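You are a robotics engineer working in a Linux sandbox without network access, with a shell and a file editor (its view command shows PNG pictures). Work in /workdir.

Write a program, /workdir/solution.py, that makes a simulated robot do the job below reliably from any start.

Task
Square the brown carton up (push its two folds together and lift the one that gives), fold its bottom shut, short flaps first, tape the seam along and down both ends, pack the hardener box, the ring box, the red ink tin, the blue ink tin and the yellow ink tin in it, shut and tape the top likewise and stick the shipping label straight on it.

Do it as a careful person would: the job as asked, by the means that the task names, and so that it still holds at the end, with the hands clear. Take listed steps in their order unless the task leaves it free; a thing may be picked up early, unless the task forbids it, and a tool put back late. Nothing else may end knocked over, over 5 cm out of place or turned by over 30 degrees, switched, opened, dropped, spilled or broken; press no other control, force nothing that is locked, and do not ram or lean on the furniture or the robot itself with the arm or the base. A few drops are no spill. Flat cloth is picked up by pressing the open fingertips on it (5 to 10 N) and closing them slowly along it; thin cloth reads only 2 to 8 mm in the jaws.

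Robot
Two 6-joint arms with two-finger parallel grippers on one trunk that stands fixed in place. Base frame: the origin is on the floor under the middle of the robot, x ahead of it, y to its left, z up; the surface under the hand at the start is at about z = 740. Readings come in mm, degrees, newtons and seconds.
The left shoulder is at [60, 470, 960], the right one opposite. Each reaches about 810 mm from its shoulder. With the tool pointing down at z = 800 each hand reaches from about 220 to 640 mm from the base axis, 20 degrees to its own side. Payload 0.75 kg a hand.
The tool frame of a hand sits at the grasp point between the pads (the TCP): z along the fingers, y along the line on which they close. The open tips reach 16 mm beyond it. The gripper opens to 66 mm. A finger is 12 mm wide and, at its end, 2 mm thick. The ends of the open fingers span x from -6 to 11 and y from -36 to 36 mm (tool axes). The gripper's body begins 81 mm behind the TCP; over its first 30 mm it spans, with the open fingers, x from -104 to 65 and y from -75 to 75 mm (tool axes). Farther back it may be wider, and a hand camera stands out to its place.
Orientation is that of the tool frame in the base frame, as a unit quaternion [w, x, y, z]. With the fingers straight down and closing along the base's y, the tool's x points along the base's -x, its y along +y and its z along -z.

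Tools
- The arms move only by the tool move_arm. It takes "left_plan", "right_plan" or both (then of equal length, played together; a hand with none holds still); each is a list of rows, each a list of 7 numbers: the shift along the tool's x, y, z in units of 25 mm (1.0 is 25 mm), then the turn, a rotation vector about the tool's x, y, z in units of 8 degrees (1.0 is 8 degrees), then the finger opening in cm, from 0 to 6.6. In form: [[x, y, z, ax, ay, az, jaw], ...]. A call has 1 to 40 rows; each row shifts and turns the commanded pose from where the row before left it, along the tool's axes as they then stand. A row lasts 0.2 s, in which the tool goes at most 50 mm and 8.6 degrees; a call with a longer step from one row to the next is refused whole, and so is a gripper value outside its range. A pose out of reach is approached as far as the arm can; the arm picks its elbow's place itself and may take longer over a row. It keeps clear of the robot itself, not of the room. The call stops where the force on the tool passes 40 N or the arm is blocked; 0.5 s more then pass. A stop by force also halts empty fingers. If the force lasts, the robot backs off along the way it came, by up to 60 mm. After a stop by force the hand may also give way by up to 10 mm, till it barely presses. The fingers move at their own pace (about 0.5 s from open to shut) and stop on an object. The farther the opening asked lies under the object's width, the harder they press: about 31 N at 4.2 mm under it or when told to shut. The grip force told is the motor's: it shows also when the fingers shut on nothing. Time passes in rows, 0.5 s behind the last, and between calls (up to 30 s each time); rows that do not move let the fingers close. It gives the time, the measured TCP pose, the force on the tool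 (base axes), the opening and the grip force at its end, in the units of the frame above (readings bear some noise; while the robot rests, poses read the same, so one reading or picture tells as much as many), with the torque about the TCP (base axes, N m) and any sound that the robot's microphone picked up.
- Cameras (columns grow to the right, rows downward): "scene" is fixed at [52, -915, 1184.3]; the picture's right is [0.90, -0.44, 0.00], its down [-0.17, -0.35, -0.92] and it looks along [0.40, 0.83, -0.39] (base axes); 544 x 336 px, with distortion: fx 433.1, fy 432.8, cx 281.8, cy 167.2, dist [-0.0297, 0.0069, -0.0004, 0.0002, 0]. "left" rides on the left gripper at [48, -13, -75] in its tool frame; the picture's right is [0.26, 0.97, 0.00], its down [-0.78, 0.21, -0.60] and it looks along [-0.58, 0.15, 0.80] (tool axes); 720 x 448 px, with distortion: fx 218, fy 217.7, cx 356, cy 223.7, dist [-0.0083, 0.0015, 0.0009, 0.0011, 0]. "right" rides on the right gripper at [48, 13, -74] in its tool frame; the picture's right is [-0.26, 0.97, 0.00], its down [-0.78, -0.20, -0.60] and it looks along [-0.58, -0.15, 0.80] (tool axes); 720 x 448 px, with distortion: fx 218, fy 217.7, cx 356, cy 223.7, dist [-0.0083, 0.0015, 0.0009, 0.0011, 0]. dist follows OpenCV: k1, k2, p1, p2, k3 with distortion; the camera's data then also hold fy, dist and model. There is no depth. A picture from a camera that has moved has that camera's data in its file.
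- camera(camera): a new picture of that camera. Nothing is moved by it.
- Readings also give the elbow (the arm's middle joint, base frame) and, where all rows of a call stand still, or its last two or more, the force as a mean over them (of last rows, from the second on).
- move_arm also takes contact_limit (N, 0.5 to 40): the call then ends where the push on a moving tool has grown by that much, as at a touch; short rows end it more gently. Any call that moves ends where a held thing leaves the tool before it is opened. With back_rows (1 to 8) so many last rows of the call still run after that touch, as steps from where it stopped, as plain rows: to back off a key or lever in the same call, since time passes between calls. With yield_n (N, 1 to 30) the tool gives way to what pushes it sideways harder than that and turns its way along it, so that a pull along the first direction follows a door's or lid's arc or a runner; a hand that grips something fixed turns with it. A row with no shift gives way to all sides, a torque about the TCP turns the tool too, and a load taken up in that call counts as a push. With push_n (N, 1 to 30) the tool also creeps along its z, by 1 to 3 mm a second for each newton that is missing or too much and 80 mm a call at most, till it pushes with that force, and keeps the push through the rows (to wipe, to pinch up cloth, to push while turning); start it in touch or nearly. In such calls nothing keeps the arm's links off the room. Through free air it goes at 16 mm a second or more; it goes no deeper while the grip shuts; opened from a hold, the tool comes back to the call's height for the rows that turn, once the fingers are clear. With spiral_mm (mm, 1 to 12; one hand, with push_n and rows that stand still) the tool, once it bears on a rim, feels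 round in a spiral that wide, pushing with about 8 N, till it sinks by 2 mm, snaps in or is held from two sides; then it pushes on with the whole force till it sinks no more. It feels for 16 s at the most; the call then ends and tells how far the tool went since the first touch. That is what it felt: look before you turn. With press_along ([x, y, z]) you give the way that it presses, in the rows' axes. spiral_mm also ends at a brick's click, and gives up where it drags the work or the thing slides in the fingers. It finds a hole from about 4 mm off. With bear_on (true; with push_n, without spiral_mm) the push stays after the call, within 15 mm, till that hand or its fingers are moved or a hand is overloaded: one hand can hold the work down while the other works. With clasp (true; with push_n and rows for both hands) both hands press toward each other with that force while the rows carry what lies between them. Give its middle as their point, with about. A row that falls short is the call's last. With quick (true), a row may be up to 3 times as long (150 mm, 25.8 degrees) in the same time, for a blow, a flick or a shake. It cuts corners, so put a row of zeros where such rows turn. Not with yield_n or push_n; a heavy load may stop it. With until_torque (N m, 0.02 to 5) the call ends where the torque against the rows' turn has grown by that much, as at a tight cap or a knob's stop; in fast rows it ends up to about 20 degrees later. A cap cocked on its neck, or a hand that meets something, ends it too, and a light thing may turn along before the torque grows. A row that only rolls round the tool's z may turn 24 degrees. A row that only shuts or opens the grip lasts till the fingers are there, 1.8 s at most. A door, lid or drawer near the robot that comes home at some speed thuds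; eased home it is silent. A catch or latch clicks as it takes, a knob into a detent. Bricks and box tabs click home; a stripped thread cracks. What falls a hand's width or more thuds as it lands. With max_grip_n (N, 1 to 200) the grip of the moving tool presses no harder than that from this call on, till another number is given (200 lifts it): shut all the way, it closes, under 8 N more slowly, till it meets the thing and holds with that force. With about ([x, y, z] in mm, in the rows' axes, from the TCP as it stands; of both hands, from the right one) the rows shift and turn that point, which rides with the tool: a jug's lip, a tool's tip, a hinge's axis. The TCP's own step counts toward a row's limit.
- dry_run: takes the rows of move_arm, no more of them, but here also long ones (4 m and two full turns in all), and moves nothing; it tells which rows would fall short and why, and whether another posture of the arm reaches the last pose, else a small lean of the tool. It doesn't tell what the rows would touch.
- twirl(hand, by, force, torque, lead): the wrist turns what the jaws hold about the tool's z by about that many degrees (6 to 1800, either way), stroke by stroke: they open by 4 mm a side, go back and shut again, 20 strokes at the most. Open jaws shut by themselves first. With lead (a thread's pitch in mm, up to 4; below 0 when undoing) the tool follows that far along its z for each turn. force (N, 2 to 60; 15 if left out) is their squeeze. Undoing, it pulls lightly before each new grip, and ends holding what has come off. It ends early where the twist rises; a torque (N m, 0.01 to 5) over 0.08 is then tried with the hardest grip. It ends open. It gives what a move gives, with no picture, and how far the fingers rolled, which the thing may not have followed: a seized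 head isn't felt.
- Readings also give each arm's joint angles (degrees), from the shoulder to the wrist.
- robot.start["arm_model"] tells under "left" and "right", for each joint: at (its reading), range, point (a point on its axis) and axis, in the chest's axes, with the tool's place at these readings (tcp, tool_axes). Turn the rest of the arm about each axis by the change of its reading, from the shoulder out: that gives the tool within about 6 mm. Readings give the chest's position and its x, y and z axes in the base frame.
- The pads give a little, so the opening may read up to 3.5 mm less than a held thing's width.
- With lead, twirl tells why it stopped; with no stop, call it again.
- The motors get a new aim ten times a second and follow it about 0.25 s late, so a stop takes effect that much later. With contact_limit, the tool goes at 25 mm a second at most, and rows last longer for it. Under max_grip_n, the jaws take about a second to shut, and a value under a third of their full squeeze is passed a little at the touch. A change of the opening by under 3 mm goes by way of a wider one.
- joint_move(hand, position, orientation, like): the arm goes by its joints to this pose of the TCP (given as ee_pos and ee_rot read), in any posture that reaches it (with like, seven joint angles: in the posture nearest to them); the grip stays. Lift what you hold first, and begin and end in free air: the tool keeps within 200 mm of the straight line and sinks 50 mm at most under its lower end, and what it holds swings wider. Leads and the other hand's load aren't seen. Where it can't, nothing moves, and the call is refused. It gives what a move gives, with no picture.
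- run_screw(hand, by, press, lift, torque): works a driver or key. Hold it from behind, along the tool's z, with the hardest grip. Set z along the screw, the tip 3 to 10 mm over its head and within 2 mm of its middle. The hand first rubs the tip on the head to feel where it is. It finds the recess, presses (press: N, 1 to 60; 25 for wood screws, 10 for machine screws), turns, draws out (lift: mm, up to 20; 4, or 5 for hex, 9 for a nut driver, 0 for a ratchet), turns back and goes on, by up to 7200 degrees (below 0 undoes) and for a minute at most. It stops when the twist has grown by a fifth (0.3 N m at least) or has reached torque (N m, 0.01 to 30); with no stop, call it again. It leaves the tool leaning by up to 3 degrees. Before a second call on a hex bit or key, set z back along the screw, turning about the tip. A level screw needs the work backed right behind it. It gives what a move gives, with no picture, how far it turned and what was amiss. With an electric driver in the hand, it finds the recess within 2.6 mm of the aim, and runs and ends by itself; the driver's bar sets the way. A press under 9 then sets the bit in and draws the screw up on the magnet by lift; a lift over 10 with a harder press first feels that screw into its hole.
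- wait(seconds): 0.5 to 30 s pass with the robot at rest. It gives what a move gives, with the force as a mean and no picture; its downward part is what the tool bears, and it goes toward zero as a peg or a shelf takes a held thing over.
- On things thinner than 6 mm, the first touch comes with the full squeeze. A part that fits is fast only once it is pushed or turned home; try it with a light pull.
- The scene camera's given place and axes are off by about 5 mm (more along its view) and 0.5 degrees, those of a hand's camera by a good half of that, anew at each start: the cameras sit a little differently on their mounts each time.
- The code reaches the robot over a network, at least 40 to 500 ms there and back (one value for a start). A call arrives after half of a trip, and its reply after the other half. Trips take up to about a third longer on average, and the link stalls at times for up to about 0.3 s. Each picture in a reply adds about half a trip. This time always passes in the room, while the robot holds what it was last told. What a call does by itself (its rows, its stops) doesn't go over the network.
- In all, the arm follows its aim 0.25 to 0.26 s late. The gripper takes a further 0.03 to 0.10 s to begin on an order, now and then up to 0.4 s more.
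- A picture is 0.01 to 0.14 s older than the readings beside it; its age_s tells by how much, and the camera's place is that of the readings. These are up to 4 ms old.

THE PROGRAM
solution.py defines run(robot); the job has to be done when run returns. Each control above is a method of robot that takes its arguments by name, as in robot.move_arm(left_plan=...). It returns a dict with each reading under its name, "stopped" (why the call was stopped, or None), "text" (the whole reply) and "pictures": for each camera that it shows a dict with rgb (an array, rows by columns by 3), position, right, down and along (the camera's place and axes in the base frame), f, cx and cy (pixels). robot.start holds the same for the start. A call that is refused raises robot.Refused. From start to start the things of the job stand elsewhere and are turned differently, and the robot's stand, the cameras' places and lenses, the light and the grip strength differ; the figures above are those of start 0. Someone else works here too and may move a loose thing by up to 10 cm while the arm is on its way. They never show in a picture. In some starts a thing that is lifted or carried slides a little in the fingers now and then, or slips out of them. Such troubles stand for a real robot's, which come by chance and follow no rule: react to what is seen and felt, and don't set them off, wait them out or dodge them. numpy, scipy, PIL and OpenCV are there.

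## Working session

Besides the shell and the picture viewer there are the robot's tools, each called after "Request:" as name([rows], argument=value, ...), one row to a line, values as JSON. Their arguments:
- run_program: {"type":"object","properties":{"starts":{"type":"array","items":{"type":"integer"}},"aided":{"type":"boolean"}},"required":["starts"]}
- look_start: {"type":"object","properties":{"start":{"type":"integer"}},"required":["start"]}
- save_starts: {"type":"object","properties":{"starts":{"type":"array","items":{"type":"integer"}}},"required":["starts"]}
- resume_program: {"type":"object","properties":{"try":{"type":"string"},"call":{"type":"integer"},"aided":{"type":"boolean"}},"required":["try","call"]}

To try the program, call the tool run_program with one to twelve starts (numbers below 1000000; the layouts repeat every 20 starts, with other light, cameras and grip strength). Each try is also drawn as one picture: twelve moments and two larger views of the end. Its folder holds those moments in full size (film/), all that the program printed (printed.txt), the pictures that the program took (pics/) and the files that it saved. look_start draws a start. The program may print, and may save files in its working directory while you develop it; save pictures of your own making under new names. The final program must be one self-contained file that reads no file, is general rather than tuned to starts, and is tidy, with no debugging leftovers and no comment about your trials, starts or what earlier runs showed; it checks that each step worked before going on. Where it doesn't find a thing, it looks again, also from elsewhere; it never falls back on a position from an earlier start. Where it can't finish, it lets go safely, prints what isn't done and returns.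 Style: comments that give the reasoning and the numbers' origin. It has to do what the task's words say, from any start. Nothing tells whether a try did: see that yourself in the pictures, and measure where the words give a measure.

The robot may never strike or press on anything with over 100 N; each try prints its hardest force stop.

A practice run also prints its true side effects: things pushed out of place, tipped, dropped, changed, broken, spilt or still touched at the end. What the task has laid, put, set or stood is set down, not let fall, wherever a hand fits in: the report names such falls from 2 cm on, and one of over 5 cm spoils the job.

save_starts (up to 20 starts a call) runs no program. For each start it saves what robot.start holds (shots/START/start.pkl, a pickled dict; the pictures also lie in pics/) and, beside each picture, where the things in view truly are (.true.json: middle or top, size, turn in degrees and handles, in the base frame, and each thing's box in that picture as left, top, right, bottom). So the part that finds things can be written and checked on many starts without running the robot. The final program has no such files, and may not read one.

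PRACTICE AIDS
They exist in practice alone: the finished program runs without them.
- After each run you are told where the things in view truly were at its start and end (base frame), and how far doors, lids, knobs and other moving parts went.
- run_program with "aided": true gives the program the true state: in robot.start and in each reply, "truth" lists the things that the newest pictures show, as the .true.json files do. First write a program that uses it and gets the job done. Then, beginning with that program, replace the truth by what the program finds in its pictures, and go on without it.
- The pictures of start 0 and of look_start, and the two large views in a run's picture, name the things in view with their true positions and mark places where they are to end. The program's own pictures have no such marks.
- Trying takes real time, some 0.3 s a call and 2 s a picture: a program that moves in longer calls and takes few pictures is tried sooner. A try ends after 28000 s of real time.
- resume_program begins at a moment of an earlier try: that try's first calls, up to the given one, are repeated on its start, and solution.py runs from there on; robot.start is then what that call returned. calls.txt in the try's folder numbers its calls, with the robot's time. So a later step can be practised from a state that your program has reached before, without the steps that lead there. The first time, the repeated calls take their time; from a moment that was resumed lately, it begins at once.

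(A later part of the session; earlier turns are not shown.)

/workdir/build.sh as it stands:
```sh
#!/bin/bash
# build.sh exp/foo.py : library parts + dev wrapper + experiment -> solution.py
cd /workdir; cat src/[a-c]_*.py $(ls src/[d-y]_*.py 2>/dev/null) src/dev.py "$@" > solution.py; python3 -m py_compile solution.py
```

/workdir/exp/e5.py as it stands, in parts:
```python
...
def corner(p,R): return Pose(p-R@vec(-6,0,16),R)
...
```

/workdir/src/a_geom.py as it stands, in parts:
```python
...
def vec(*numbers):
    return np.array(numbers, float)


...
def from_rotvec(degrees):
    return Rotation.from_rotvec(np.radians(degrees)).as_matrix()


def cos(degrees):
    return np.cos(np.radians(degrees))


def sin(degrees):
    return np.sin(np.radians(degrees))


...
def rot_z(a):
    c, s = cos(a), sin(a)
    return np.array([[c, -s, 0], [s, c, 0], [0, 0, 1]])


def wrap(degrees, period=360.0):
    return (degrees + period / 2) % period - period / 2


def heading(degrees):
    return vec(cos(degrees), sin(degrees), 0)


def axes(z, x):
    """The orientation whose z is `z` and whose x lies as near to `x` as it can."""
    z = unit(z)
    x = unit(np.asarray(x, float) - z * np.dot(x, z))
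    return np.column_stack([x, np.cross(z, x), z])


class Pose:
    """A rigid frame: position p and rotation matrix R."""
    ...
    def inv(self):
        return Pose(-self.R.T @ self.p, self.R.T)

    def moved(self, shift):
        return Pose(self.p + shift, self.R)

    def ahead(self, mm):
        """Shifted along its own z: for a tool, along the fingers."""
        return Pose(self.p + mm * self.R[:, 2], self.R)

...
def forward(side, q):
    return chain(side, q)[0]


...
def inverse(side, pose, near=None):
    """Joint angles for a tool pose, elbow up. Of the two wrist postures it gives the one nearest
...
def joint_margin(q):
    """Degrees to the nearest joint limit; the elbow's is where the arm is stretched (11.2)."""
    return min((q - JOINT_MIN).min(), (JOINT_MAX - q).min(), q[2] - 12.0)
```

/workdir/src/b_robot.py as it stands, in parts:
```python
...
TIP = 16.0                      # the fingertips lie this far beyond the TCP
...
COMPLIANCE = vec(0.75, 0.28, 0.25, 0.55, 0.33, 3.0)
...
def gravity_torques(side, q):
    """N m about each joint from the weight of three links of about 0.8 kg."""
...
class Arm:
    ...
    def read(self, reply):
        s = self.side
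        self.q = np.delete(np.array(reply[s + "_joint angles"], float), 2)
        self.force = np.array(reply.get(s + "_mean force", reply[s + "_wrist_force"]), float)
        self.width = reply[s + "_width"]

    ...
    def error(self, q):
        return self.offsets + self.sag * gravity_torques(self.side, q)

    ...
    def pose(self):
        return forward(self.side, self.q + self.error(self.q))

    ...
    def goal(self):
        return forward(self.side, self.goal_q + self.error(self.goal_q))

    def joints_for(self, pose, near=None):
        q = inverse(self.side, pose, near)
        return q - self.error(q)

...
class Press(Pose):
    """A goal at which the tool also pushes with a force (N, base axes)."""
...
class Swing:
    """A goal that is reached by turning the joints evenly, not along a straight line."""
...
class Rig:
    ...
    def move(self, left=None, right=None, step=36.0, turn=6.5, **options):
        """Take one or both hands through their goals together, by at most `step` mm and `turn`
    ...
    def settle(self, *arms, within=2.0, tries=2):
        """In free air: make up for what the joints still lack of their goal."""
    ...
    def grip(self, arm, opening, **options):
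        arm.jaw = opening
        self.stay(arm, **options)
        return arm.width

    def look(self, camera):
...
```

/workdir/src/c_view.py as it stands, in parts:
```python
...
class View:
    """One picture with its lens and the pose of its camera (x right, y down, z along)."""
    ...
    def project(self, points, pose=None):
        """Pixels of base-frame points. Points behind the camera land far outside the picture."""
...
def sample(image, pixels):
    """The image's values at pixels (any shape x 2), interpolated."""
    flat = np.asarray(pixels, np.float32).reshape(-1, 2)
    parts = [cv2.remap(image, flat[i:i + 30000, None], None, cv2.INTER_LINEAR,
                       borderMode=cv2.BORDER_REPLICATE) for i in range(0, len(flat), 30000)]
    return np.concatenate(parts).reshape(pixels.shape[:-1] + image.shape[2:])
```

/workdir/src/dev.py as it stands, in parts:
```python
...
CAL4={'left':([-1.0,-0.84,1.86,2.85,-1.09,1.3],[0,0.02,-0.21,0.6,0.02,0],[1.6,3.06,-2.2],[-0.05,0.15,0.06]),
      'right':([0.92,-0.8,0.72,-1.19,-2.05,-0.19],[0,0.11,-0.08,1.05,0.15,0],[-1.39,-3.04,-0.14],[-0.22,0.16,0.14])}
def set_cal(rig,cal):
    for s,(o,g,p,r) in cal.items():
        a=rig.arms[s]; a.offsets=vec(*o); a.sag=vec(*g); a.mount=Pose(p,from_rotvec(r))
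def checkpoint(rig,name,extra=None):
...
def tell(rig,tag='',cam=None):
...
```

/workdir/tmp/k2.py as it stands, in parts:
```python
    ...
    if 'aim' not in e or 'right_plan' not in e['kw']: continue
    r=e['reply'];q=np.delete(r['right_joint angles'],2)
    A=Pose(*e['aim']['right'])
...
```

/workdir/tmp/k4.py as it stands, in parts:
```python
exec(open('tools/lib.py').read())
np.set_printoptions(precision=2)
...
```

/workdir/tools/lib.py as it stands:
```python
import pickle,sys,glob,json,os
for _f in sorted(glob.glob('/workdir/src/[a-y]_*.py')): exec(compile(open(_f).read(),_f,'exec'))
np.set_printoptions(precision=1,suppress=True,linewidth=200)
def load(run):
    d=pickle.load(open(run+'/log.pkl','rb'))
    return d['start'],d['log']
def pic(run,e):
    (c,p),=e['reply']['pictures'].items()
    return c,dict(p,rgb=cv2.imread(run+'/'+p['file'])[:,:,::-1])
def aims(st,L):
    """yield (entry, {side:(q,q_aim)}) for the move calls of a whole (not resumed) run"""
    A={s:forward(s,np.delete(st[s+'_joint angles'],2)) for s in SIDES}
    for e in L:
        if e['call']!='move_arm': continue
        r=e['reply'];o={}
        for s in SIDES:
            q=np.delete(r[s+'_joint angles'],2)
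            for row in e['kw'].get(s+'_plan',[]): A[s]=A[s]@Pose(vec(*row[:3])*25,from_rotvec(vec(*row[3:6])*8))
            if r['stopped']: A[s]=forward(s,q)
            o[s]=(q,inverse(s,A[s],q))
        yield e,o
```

Request:
run_program(starts=[4], aided=true)

```text
start 4: the program ran to its end; ended at 41 s after 45 calls; force stops 0; side effects: sp carton right is still touched; sp carton back is still touched; sp carton left is still touched; picture: runs/008_start4/film.png
truly, at the start (base frame, mm): brown carton middle [380.0, -120.0, 742.0], turned -90.0 degrees; hardener box middle [410.0, 270.0, 756.0], turned -79.0 degrees; brown carton inside top [335.0, -120.0, 823.0], turned -90.0 degrees; ring box middle [417.0, 52.0, 752.0], turned -160.0 degrees; ink tin middle [311.0, 64.0, 760.0], turned -128.0 degrees; ink tin middle [278.0, 140.0, 760.0], turned -2.0 degrees; ink tin middle [495.0, 233.0, 760.0], turned 157.0 degrees; shipping label middle [520.0, 110.0, 815.0], turned -90.0 degrees; brown carton left bottom flap middle [293.0, -90.0, 748.0], turned to 0.0 degrees (shut 90.0, open 0.0); brown carton left wall middle [380.0, -90.0, 748.0], turned to 2.0 degrees (shut 90.0, open 0.0); brown carton front bottom flap middle [289.0, -120.0, 742.0], turned to 0.0 degrees (shut 90.0, open 0.0); brown carton left top flap middle [467.0, -90.0, 748.0], turned to 0.0 degrees (shut 90.0, open 0.0); brown carton back bottom flap middle [289.0, -280.0, 751.0], turned to 0.0 degrees (shut 90.0, open 0.0); brown carton front top flap middle [471.0, -120.0, 742.0], turned to 0.0 degrees (shut 90.0, open 0.0); brown carton back wall middle [380.0, -280.0, 751.0], turned to 178.0 degrees (shut 90.0, open 0.0); brown carton right bottom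 flap middle [293.0, -310.0, 745.0], turned to -0.0 degrees (shut 90.0, open 0.0)
truly, at the end (base frame, mm): brown carton middle [391.0, -126.0, 744.0], turned -89.0 degrees; hardener box middle [410.0, 270.0, 756.0], turned -79.0 degrees; brown carton inside top [346.0, -126.0, 826.0], turned -89.0 degrees; ring box middle [416.0, 54.0, 752.0], turned -161.0 degrees; ink tin middle [311.0, 64.0, 760.0], turned -128.0 degrees; ink tin middle [278.0, 140.0, 760.0], turned -2.0 degrees; ink tin middle [495.0, 233.0, 760.0], turned 157.0 degrees; shipping label middle [520.0, 110.0, 815.0], turned -90.0 degrees; brown carton left wall middle [389.0, -44.0, 819.0], turned to 67.4 degrees (shut 90.0, open 0.0); brown carton right wall middle [394.0, -267.0, 822.0], turned to 67.4 degrees (shut 90.0, open 0.0); brown carton left bottom flap middle [302.0, -45.0, 819.0], turned to -0.4 degrees (shut 90.0, open 0.0); brown carton right bottom flap middle [306.0, -269.0, 822.0], turned to 0.6 degrees (shut 90.0, open 0.0); brown carton left top flap middle [477.0, -42.0, 819.0], turned to 0.0 degrees (shut 90.0, open 0.0); brown carton back wall middle [392.0, -185.0, 897.0], turned to 112.6 degrees (shut 90.0, open 0.0); brown carton back bottom flap middle [301.0, -186.0, 897.0], turned to -0.3 degrees (shut 90.0, open 0.0); brown carton right top flap middle [481.0, -265.0, 822.0], turned to -0.0 degrees (shut 90.0, open 0.0)
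truly, parts that move: brown carton left bottom flap turns from 90 (shut) to 0 (open) degrees: 0 at the start, -0.4 to 0 on the way, -0.4 at the end; brown carton left wall turns from 90 (shut) to 0 (open) degrees: 2 at the start, 2 to 69.7 on the way, 67.4 at the end; brown carton front bottom flap turns from 90 (shut) to 0 (open) degrees: 0 at the start, 0 to 0.9 on the way, 0.8 at the end; brown carton left top flap turns from 90 (shut) to 0 (open) degrees: 0 at the start, 0 to 0 on the way, 0 at the end; brown carton back bottom flap turns from 90 (shut) to 0 (open) degrees: 0 at the start, -0.3 to 0 on the way, -0.3 at the end; brown carton front top flap turns from 90 (shut) to 0 (open) degrees: 0 at the start, 0 to 0 on the way, 0 at the end; brown carton back wall turns from 90 (shut) to 0 (open) degrees: 178 at the start, 110.3 to 178 on the way, 112.6 at the end; brown carton right bottom flap turns from 90 (shut) to 0 (open) degrees: -0 at the start, -0 to 0.6 on the way, 0.6 at the end
[9] F10: L err[-3.1 -4.7  0.7] F[-5. 13.  0.] w66 R err[2.9 3.7 1.2] F[-2. -8.  0.] w66 | C[381, -121, 742] y-90 t0 W 2/2 B 0 -0 0? 0? T 0 -0 0? -
[11]   lift: L err[-4.  -5.2  1. ] F[-4. 14.  2.] w66 R err[3.3 4.7 1.9] F[-1. -8. -3.] w66 | C[381, -121, 747] y-90 t2 W 2/2 B 0 -0 0? 0? T 0 -0 0? -
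[14] F15: L err[-3.9 -5.4  0.9] F[-4. 19.  2.] w66 R err[3.4 3.3 1.5] F[ -2. -12.   1.] w66 | C[381, -121, 742] y-90 t0 W 2/2 B -0 0 0? 0? T 0 -0 0? -
[16]   lift: L err[-3.9 -4.8  0.7] F[-4. 17.  1.] w66 R err[3.1 3.8 1.8] F[ -0. -12.  -3.] w66 | C[381, -121, 747] y-90 t2 W 2/2 B -0 0 0? 0? T 0 -0 0? -
[19] F20: L err[-3.4 -5.2  1.2] F[-3. 22.  0.] w66 R err[4.8 2.9 2. ] F[ -1. -18.   2.] w66 | C[382, -122, 743] y-90 t1 W 2/2 B -0 1 0? 0? T 0 -0 0? -
[21]   lift: L err[-4.3 -5.8  1.5] F[-3. 19.  0.] w66 R err[2.5 3.7 2.3] F[ -0. -15.  -3.] w66 | C[381, -122, 747] y-90 t2 W 2/2 B -0 1 0? 0? T 0 -0 0? -
[24] F25: L err[-3.7 -5.   0.5] F[ 0. 22.  0.] w66 R err[4.5 3.1 2. ] F[  0. -24.   2.] w66 | C[382, -121, 742] y-90 t1 W 2/2 B -0 1 0? 0? T 0 -0 0? -
[26]   lift: L err[-2.8 -5.9  0.9] F[ 1. 20. -1.] w66 R err[3.3 3.5 2.9] F[ -0. -20.  -2.] w66 | C[382, -122, 743] y-90 t0 W 8/8 B -0 1 0? 0? T 0 -0 0? -
CHECKPOINT start call 27 t=26.0
[29] a12: L err[-2.8 -5.9  0.9] F[ 0. 22.  0.] w66 R err[3.6 3.4 1.9] F[  3. -21.   0.] w66 | C[382, -122, 742] y-90 t0 W 12/12 B -0 1 0? 0? T 0 -0 0? -
[31] a20: L err[-2.8 -5.9  0.9] F[ 0. 15.  1.] w66 R err[2.2 3.3 1.9] F[  0. -12.   0.] w66 | C[382, -122, 742] y-90 t0 W 20/20 B -0 1 0? 0? T 0 -0 0? -
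[33] a30: L err[-2.6 -6.3  1.1] F[-1.  9.  1.] w66 R err[0.7 2.2 1.2] F[-0. -6. -2.] w66 | C[382, -123, 742] y-90 t0 W 29/29 B -0 1 1 0? T 0 -0 0? -
[35] a45: L err[-2.8 -6.5  1.1] F[-4.  9.  0.] w66 R err[-0.3 -0.4  0.5] F[-0. -5. -1.] w66 | C[381, -124, 743] y-90 t0 W 44/44 B -0 1 1 0? T 0 -0 0? -
[37] a60: L err[-2.8 -6.5  1.1] F[-1.  5.  3.] w66 R err[-0.1 -3.3  1. ] F[-1. -5.  1.] w66 | C[381, -125, 743] y-90 t1 W 58/58 B -0 1 1 0? T 0 -0 0? -
[39] a75: L err[ 1.2 -3.9  0.3] F[-1.  6.  3.] w66 R err[  2.4 -10.4   2.2] F[-2. -9.  0.] w66 | C[385, -123, 743] y-91 t1 W 70/70 B -0 1 1 0? T 0 -0 0? -
[41] a90: L err[19.4 11.6  0.2] F[-2. 18.  7.] w66 R err[ 15.  -38.5  -2.4] F[ -6. -28.  10.] w66 | C[403, -110, 743] y-92 t0 W 70/70 B -0 1 1 0? T 0 -0 0? -
CHECKPOINT up call 42 t=38.3
[45] back: L err[-2.2 -5.8  0.7] F[-0.  4.  0.] w66 R err[-0.7 -6.  -0.3] F[ 5. -0. -2.] w66 | C[391, -126, 744] y-89 t1 W 67/67 B -0 1 1? -0 T 0 -0 0? -
```

```bash
cd /workdir
cat > exp/e6.py <<'E'

RESUME='008_start4/ck_up.pkl'
def tip(p,R): return Pose(p,R).ahead(-TIP)
def main(rig,st):
    L,R=rig.left,rig.right; u=-Y
    rig.move(left=L.goal.moved(-u*10+Z*5),right=R.goal.moved(u*90),step=10)
    rig.move(left=L.goal.moved(-u*60+Z*100),step=20); tell(rig,'free','scene')
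    rig.robot.wait(seconds=5); tell(rig,'5s','scene')
    t=rig.robot.truth['brown carton']; C=Pose([*t['centre'][:2],740],rot_z(t['yaw'])); u=C.R[:,0]
    a0=rig.robot.truth['brown carton left wall']['now']
    checkpoint(rig,'free')
    RR=axes(-Z*cos(55)-u*sin(55),u)
    rig.move(right=tip(C@vec(130+160*cos(a0),0,140*sin(a0)),RR))
    for a in (a0+5,75,90,105):
        rig.move(right=tip(C@vec(113+140*cos(a),0,140*sin(a)),RR),step=8); tell(rig,f'a{a}','scene')
    rig.move(right=R.goal.moved(u*60),step=10); tell(rig,'back','scene')
E
./build.sh exp/e6.py
```

```text
(no output)
```

Request:
resume_program(try="008_start4", call=42, aided=true)

```text
start 4: the program ran to its end; ended at 62 s after 17 calls; force stops 0; side effects: sp carton right is still touched; picture: runs/009_start4/film.png
truly, at the start (base frame, mm): brown carton middle [380.0, -120.0, 742.0], turned -90.0 degrees; hardener box middle [410.0, 270.0, 756.0], turned -79.0 degrees; brown carton inside top [335.0, -120.0, 823.0], turned -90.0 degrees; ring box middle [417.0, 52.0, 752.0], turned -160.0 degrees; ink tin middle [311.0, 64.0, 760.0], turned -128.0 degrees; ink tin middle [278.0, 140.0, 760.0], turned -2.0 degrees; ink tin middle [495.0, 233.0, 760.0], turned 157.0 degrees; shipping label middle [520.0, 110.0, 815.0], turned -90.0 degrees; brown carton left bottom flap middle [293.0, -90.0, 748.0], turned to 0.0 degrees (shut 90.0, open 0.0); brown carton left wall middle [380.0, -90.0, 748.0], turned to 2.0 degrees (shut 90.0, open 0.0); brown carton front bottom flap middle [289.0, -120.0, 742.0], turned to 0.0 degrees (shut 90.0, open 0.0); brown carton left top flap middle [467.0, -90.0, 748.0], turned to 0.0 degrees (shut 90.0, open 0.0); brown carton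 back bottom flap middle [289.0, -280.0, 751.0], turned to 0.0 degrees (shut 90.0, open 0.0); brown carton front top flap middle [471.0, -120.0, 742.0], turned to 0.0 degrees (shut 90.0, open 0.0); brown carton back wall middle [380.0, -280.0, 751.0], turned to 178.0 degrees (shut 90.0, open 0.0); brown carton right bottom flap middle [293.0, -310.0, 745.0], turned to -0.0 degrees (shut 90.0, open 0.0)
truly, at the end (base frame, mm): brown carton middle [388.0, -58.0, 764.0], turned -90.0 degrees; hardener box middle [410.0, 270.0, 756.0], turned -79.0 degrees; brown carton inside top [343.0, -42.0, 844.0], turned -90.0 degrees; ring box middle [419.0, 80.0, 752.0], turned -180.0 degrees; ink tin middle [311.0, 76.0, 760.0], turned -131.0 degrees; ink tin middle [278.0, 140.0, 760.0], turned -2.0 degrees; ink tin middle [495.0, 233.0, 760.0], turned 157.0 degrees; shipping label middle [520.0, 110.0, 815.0], turned -90.0 degrees; brown carton right wall middle [389.0, -219.0, 848.0], turned to 38.3 degrees (shut 90.0, open 0.0); brown carton left wall middle [388.0, 0.0, 806.0], turned to 38.3 degrees (shut 90.0, open 0.0); brown carton back wall middle [389.0, -161.0, 890.0], turned to 141.7 degrees (shut 90.0, open 0.0); brown carton right top flap middle [476.0, -218.0, 848.0], turned to -0.0 degrees (shut 90.0, open 0.0); brown carton right bottom flap middle [301.0, -219.0, 848.0], turned to 0.6 degrees (shut 90.0, open 0.0); brown carton left bottom flap middle [300.0, -1.0, 806.0], turned to -0.4 degrees (shut 90.0, open 0.0); brown carton left top flap middle [475.0, -1.0, 805.0], turned to 1.5 degrees (shut 90.0, open 0.0); brown carton back top flap middle [480.0, -160.0, 890.0], turned to 0.0 degrees (shut 90.0, open 0.0)
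truly, parts that move: brown carton left bottom flap turns from 90 (shut) to 0 (open) degrees: 0 at the start, -0.4 to 0 on the way, -0.4 at the end; brown carton left wall turns from 90 (shut) to 0 (open) degrees: 2 at the start, 2 to 69.7 on the way, 38.3 at the end; brown carton front bottom flap turns from 90 (shut) to 0 (open) degrees: 0 at the start, 0 to 0.9 on the way, 0.8 at the end; brown carton left top flap turns from 90 (shut) to 0 (open) degrees: 0 at the start, 0 to 1.7 on the way, 1.5 at the end; brown carton back bottom flap turns from 90 (shut) to 0 (open) degrees: 0 at the start, -0.2 to 0 on the way, -0.2 at the end; brown carton front top flap turns from 90 (shut) to 0 (open) degrees: 0 at the start, 0 to 0.4 on the way, 0.4 at the end; brown carton back wall turns from 90 (shut) to 0 (open) degrees: 178 at the start, 110.3 to 178 on the way, 141.7 at the end; brown carton right bottom flap turns from 90 (shut) to 0 (open) degrees: -0 at the start, -0 to 0.6 on the way, 0.6 at the end
[45] free: L err[ 0.6 -1.4 -1.4] F[ 4. -4. -1.] w66 R err[-2.  -3.  -0.4] F[ 2.  0. -0.] w66 | C[391, -112, 742] y-89 t0 W 21/21 B -0 1 1? -0 T 0? -0 0? 0
[47] 5s: L err[ 0.6 -1.4 -1.4] F[ 4. -4. -1.] w66 R err[-2.  -3.  -0.4] F[ 2.  0. -0.] w66 | C[391, -112, 742] y-89 t0 W 21/21 B -0 1 1? -0 T 0? -0 0? 0
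CHECKPOINT free call 48 t=49.3
[51] a26.1: L err[ 0.1  0.2 -0.4] F[ 3. -3. -1.] w66 R err[-2.6 -0.7 -1.1] F[ 4. -1. -5.] w66 | C[390, -97, 742] y-89 t0 W 24/24 B -0 1 1? -0 T 0? -0? 0? 0
[53] a75: L err[-0.3  0.6 -1. ] F[ 1. -2. -1.] w66 R err[ 0.6 -5.4 -0.9] F[ 0. -1. -2.] w66 | C[389, -61, 752] y-89 t5 W 46/46 B -0 1 1? -0? T 1 -0 0? 0
[55] a90: L err[-0.1  0.5 -0.1] F[ 2. -3. -2.] w66 R err[ 1.3 -4.7  0.5] F[-0. -1. -3.] w66 | C[388, -59, 767] y-90 t13 W 43/43 B -0 1 1? -0? T 1 -0 0? 0
[57] a105: L err[-0.1  0.5 -0.1] F[ 2. -2. -1.] w66 R err[ 1.3 -4.6 -0.1] F[-3. -3.  1.] w66 | C[388, -54, 781] y-90 t21 W 40/40 B -0 1 1? -0? T 2 -0 0? 0
[59] back: L err[-0.1  0.5 -0.1] F[ 2. -2. -1.] w66 R err[-2.2 -1.8 -1.5] F[ 3.  0. -3.] w66 | C[388, -58, 764] y-90 t12 W 38/38 B -0 1 1? -0? T 2 -0 0? 0
```

```bash
cd /workdir
cat > tmp/rect.py <<'E'
exec(open('tools/lib.py').read())
run='runs/004_start0'; st,L=load(run)
off=vec(-0.03,1.06,-0.38,-1.06,1.65,1.77); sag=vec(0,-0.06,-0.16,-0.02,0.39,0); M=Pose([2.17,-1.29,1.66],from_rotvec([-0.31,-0.06,-0.06]))
G=Pose([472,-602,0],rot_z(25)); ims=[]
for e in L:
    if e['call']=='move_arm': q=np.delete(e['reply']['right_joint angles'],2)
    if e['n'] in (7,10,13):
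        v=View(pic(run,e)[1]); v.pose=forward('right',q+off+sag*gravity_torques('right',q))@(forward('right',q).inv()@v.pose)@M
        z={7:795,10:795,13:785}[e['n']]
        xs,ys=np.meshgrid(np.arange(-170,170,.25),np.arange(70,-70,-.25))
        im=sample(v.rgb,v.project(G@np.stack([xs,ys,xs*0+z],-1))).copy()
        for x in range(-160,170,20): cv2.line(im,((x+170)*4,0),((x+170)*4,999),(0,255,255),1); cv2.putText(im,str(x),((x+170)*4+2,12),0,.4,(0,0,255))
        for y in range(-60,70,20): cv2.line(im,(0,(70-y)*4),(1999,(70-y)*4),(0,255,255),1); cv2.putText(im,str(y),(2,(70-y)*4-2),0,.4,(0,0,255))
        if e['n']!=10: ims.append(im)
cv2.imwrite('tmp/m.png',np.vstack(ims)[:,:,::-1])
E
python3 tmp/rect.py
```

```text
(no output)
```

View /workdir/tmp/m.png

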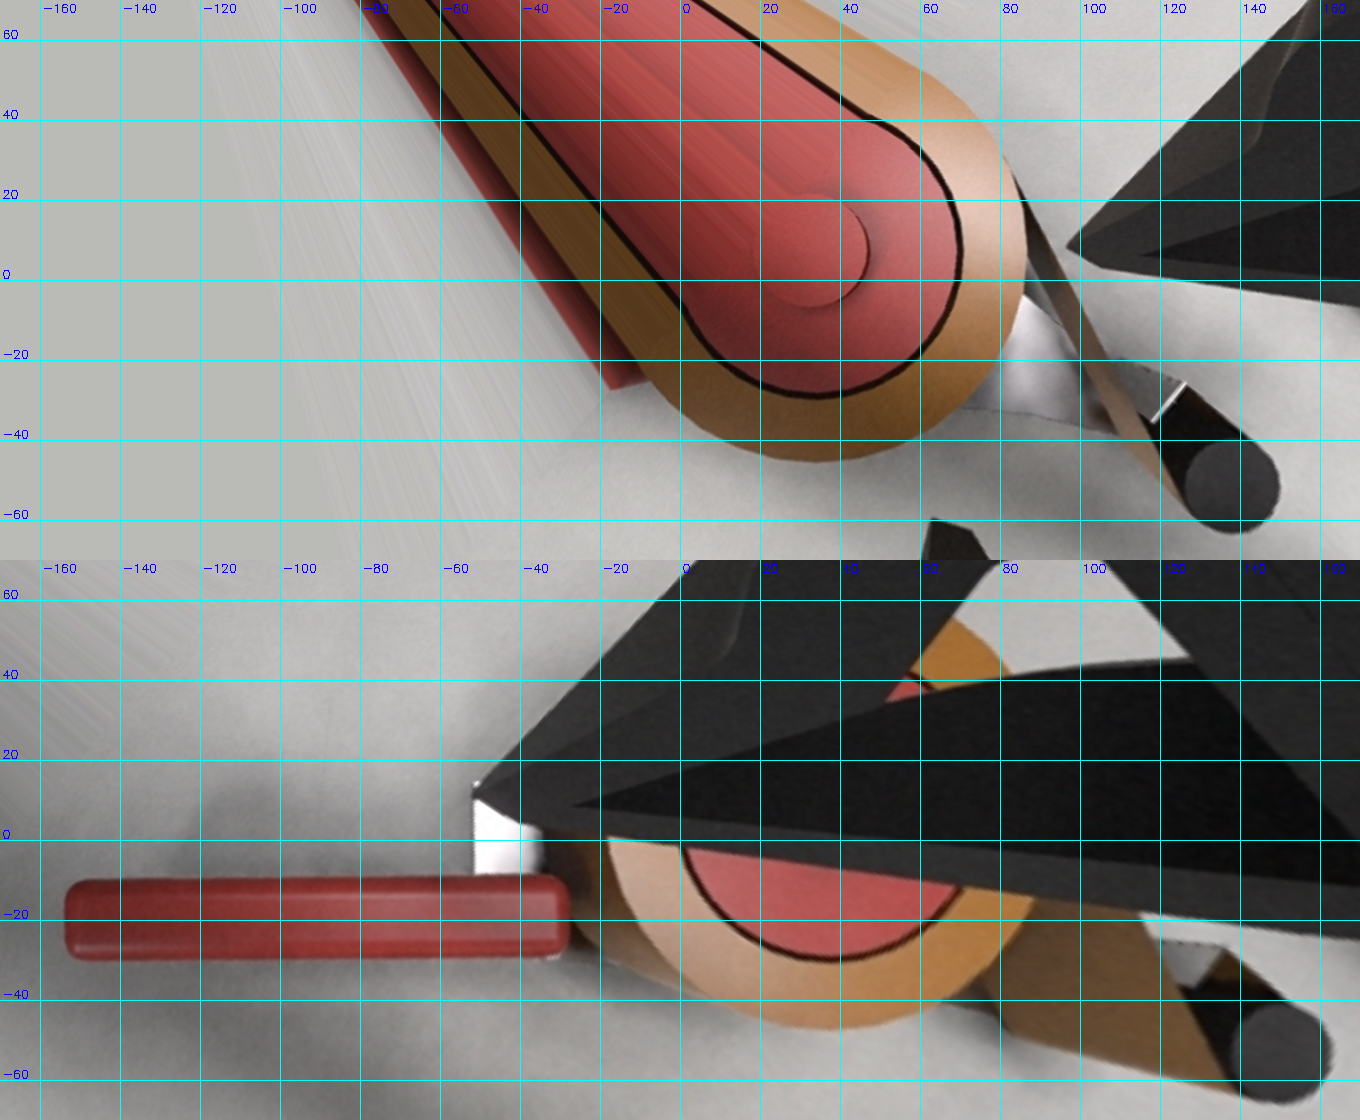

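```bash
cd /workdir
cat > tmp/reach.py <<'E'
exec(open('tools/lib.py').read())
def gun(p,l,phi):
    xg=-(l*cos(phi)+Z*sin(phi)); n=np.cross(l,-Z)
    return Pose(p,axes(n,xg))
for C in ([380,-170],[330,-200],[450,-170]):
 for lam in (0,25):
  for sgn in (-1,1):
    grasp=Pose([-205,33.5,-9],axes(-Z*cos(lam)+X*sin(lam),sgn*X)); o=''
    for az in (90,105,120,135,150,165,180,195):
        l=heading(az); best=None
        for flip in (0,1):
            qs=[]
            for h in (181,107):
                c=vec(*C,740+h); q=None
                for s,z,phi in [(-122,-60,105),(-122,0,105),(-110,12,100),(-55,12,82),(0,12,65),(55,12,48),(110,12,30),(122,-70,30),(122,-70,65)]:
                    P=gun(c+s*l+z*Z,l,phi)@grasp
                    if q is None:
                        q=inverse('right',P)
                        if flip: q=vec(*q[:3],wrap(q[3]+180),-q[4],wrap(q[5]+180))
                    q2=inverse('right',P,q); q=q+wrap(q2-q); qs.append(q)
            sc=(min(joint_margin(q) for q in qs),min(abs(q[4]) for q in qs))
            if best is None or sc>best: best=sc
        o+=f' {az}:{best[0]:3.0f}/{best[1]:2.0f}'
    print(C,lam,sgn,o)
E
python3 tmp/reach.py
```

```text
[380, -170] 0 -1  90: -5/44 105:-88/26 120:-78/26 135:-65/28 150:-49/31 165:-23/35 180:  9/42 195: -1/84
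[380, -170] 0 1  90: -5/44 105: 14/26 120: 26/26 135: 34/28 150: 28/31 165: 17/35 180:  1/42 195: -1/84
[380, -170] 25 -1  90:-10/17 105:-76/ 1 120:-80/14 135:-82/ 9 150:-84/ 4 165: 30/ 7 180:-18/20 195: -4/27
[380, -170] 25 1  90:-10/17 105: -4/ 1 120: 20/14 135: 34/ 9 150: 38/ 4 165: 30/ 7 180: -1/20 195: -4/27
[330, -200] 0 -1  90:  6/42 105:-88/20 120:-81/25 135:-71/28 150:-60/27 165:-46/27 180:-15/27 195: -3/90
[330, -200] 0 1  90:  6/42 105: 14/20 120: 27/25 135: 29/28 150: 24/27 165: 13/27 180:-12/27 195: -3/90
[330, -200] 25 -1  90:-10/16 105:-82/ 7 120:-84/17 135:-85/ 9 150:-83/ 8 165: 22/18 180:-18/ 9 195:-34/55
[330, -200] 25 1  90:-10/16 105: 10/ 7 120: 22/17 135: 30/ 9 150: 33/ 8 165: 22/18 180:  3/ 9 195: -7/55
[450, -170] 0 -1  90:-14/39 105:-86/27 120:-72/24 135:-55/26 150:-31/32 165: -0/43 180: -7/59 195: -7/90
[450, -170] 0 1  90:-14/39 105: 12/27 120: 25/24 135: 35/26 150: 31/32 165: 19/43 180: -7/59 195: -7/90
[450, -170] 25 -1  90:-10/10 105:-71/ 5 120:-76/ 7 135:-80/15 150: 34/ 8 165:-53/ 2 180:-12/13 195: -1/57
[450, -170] 25 1  90:-10/10 105:-10/ 5 120: 20/ 7 135: 34/15 150: 33/ 8 165: -1/ 2 180: -1/13 195: -1/57
```

```bash
cd /workdir; cat > exp/e7.py <<'E'

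def tip(p,R): return Pose(p,R).ahead(-TIP)
def gun(p,l,phi):
    xg=-(l*cos(phi)+Z*sin(phi)); n=np.cross(l,-Z)
    return Pose(p,axes(n,xg))
def main(rig,st):
    set_cal(rig,CAL4); L,R=rig.left,rig.right
    G=Pose([409,-526,769],rot_z(10))@Pose([141.5,-50.5,0])
    grasp=Pose([-203,33.5,-7],axes(-Z,X)); P=G@grasp; print(R.joints_for(P))
    rig.move(right=Swing(P.moved(Z*70))); rig.settle(R); rig.look('right')
    R.jaw=50; rig.move(right=P,step=12); rig.settle(R); rig.look('right'); rig.grip(R,0); tell(rig,'grip','right')
    print(rig.robot.truth['red tape gun'])
    rig.move(right=P.moved(Z*80),step=10); r=rig.robot.wait(seconds=1); print(r['right_mean force'],r['right_torque'],R.goal_q-R.q); tell(rig,'lift','right scene')
    print(rig.robot.truth['red tape gun'])
    checkpoint(rig,'lift')
    l=heading(115); p0=vec(420,-330,764.5)
    d=heading(-60); RL=axes(-Z*cos(30)+d*sin(30),-d); PL=tip(vec(300,-70,754),RL)
    rig.move(right=[P.moved(Z*200),Swing(gun(p0+Z*60,l,60)@grasp)],left=Swing(PL.moved(Z*60)))
    rig.move(left=[PL,Press(PL,-5*Z)],step=10)
    print(R.goal_q-R.q); tell(rig,'hover','left right scene'); print(rig.robot.truth['red tape gun'],(R.pose@grasp.inv())@vec(-141.5,50.5,0))
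    checkpoint(rig,'hover')
E
./build.sh exp/e7.py
```

```text
(no output)
```

Request:
run_program(starts=[4], aided=true)

```text
start 4: the program ran to its end; ended at 33 s after 22 calls; force stops 0; side effects: sp carton left bottom is still touched; sp gun is still touched; picture: runs/010_start4/film.png
truly, at the start (base frame, mm): brown carton middle [380.0, -120.0, 742.0], turned -90.0 degrees; hardener box middle [410.0, 270.0, 756.0], turned -79.0 degrees; brown carton inside top [335.0, -120.0, 823.0], turned -90.0 degrees; ring box middle [417.0, 52.0, 752.0], turned -160.0 degrees; ink tin middle [311.0, 64.0, 760.0], turned -128.0 degrees; ink tin middle [278.0, 140.0, 760.0], turned -2.0 degrees; ink tin middle [495.0, 233.0, 760.0], turned 157.0 degrees; shipping label middle [520.0, 110.0, 815.0], turned -90.0 degrees; brown carton left bottom flap middle [293.0, -90.0, 748.0], turned to 0.0 degrees (shut 90.0, open 0.0); brown carton left wall middle [380.0, -90.0, 748.0], turned to 2.0 degrees (shut 90.0, open 0.0); brown carton front bottom flap middle [289.0, -120.0, 742.0], turned to 0.0 degrees (shut 90.0, open 0.0); brown carton left top flap middle [467.0, -90.0, 748.0], turned to 0.0 degrees (shut 90.0, open 0.0); brown carton back bottom flap middle [289.0, -280.0, 751.0], turned to 0.0 degrees (shut 90.0, open 0.0); brown carton front top flap middle [471.0, -120.0, 742.0], turned to 0.0 degrees (shut 90.0, open 0.0); brown carton back wall middle [380.0, -280.0, 751.0], turned to 178.0 degrees (shut 90.0, open 0.0); brown carton right bottom flap middle [293.0, -310.0, 745.0], turned to -0.0 degrees (shut 90.0, open 0.0)
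truly, at the end (base frame, mm): brown carton middle [380.0, -120.0, 742.0], turned -90.0 degrees; hardener box middle [410.0, 270.0, 756.0], turned -79.0 degrees; brown carton inside top [336.0, -120.0, 823.0], turned -90.0 degrees; ring box middle [417.0, 52.0, 752.0], turned -160.0 degrees; ink tin middle [311.0, 64.0, 760.0], turned -128.0 degrees; ink tin middle [278.0, 140.0, 760.0], turned -2.0 degrees; ink tin middle [495.0, 233.0, 760.0], turned 157.0 degrees; shipping label middle [520.0, 110.0, 815.0], turned -90.0 degrees; brown carton left bottom flap middle [293.0, -90.0, 748.0], turned to 0.4 degrees (shut 90.0, open 0.0); brown carton front bottom flap middle [289.0, -120.0, 742.0], turned to -0.0 degrees (shut 90.0, open 0.0); brown carton left wall middle [380.0, -90.0, 748.0], turned to 2.0 degrees (shut 90.0, open 0.0); red tape gun middle [449.0, -277.0, 975.0], turned 2.0 degrees; brown carton left top flap middle [468.0, -90.0, 748.0], turned to 0.0 degrees (shut 90.0, open 0.0); brown carton front top flap middle [472.0, -120.0, 742.0], turned to -0.0 degrees (shut 90.0, open 0.0); brown carton back bottom flap middle [289.0, -280.0, 751.0], turned to 0.0 degrees (shut 90.0, open 0.0); brown carton back wall middle [380.0, -280.0, 751.0], turned to 178.0 degrees (shut 90.0, open 0.0)
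truly, parts that move: brown carton left bottom flap turns from 90 (shut) to 0 (open) degrees: 0 at the start, 0 to 0.4 on the way, 0.4 at the end; brown carton left wall turns from 90 (shut) to 0 (open) degrees: 2 at the start, 2 to 2 on the way, 2 at the end; brown carton front bottom flap turns from 90 (shut) to 0 (open) degrees: 0 at the start, 0 to 0 on the way, -0 at the end; brown carton left top flap turns from 90 (shut) to 0 (open) degrees: 0 at the start, 0 to 0 on the way, 0 at the end; brown carton back bottom flap turns from 90 (shut) to 0 (open) degrees: 0 at the start, 0 to 0 on the way, 0 at the end; brown carton front top flap turns from 90 (shut) to 0 (open) degrees: 0 at the start, 0 to 0 on the way, -0 at the end; brown carton back wall turns from 90 (shut) to 0 (open) degrees: 178 at the start, 178 to 178 on the way, 178 at the end; brown carton right bottom flap turns from 90 (shut) to 0 (open) degrees: -0 at the start, -0 to -0 on the way, -0 at the end
[-16.9  19.6 130.6   1.2  31.4 154.2]
[10] grip: L err[-0.2  0.3  0. ] F[-0.  1.  0.] w66 R err[-0.9  0.6 -0.1] F[ 1.  1. -1.] w22 | C[380, -120, 742] y-90 t0 W 2?/2 B 0? -0 0? 0 T 0? -0 0? 0
{'name': 'red tape gun', 'centre': [409.0, -527.0, 769.0], 'size': [307.0, 125.0, 58.0], 'yaw': 11.0, 'tilt': 0, 'foot_top_z': [740.0, 798.0], 'handles': [[320.0, -562.0, 769.0]]}
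[0.38, 0.37, -6.46] [-0.14, 0.13, 0.03] [ 0.5 -0.2 -0.3  0.1  0.   0.6]
[14] lift: L err[-0.5  0.5  0. ] F[-0. -0.  0.] w66 R err[-3.1 -2.1 -2.3] F[ 1.  0. -8.] w22 | C[380, -120, 742] y-90 t0 W 2?/2 B 0 -0 0? 0 T 0? -0? 0? 0
{'name': 'red tape gun', 'centre': [407.0, -530.0, 822.0], 'size': [307.0, 125.0, 58.0], 'yaw': 10.0, 'tilt': 23, 'foot_top_z': [736.0, 909.0], 'handles': [[325.0, -563.0, 858.0]]}
CHECKPOINT lift call 15 t=18.5
[ 0.1  0.1 -0.3  1.1  0.6 -1.2]
[21] hover: L err[-1.4  0.2 -1.1] F[-3.  6. 10.] w66 R err[-2.3  2.1 -2.7] F[ 1. -0. -1.] w22 | C[380, -120, 742] y-90 t0 W 2/2? B 0 -0? -0 0 T 0 -0? 0 0?
{'name': 'red tape gun', 'centre': [449.0, -277.0, 975.0], 'size': [307.0, 125.0, 58.0], 'yaw': 2.0, 'tilt': 130, 'foot_top_z': [836.0, 1114.0], 'handles': [[367.0, -266.0, 1022.0]]} [ 406.4 -303.1  969.2]
CHECKPOINT hover call 22 t=32.5
```

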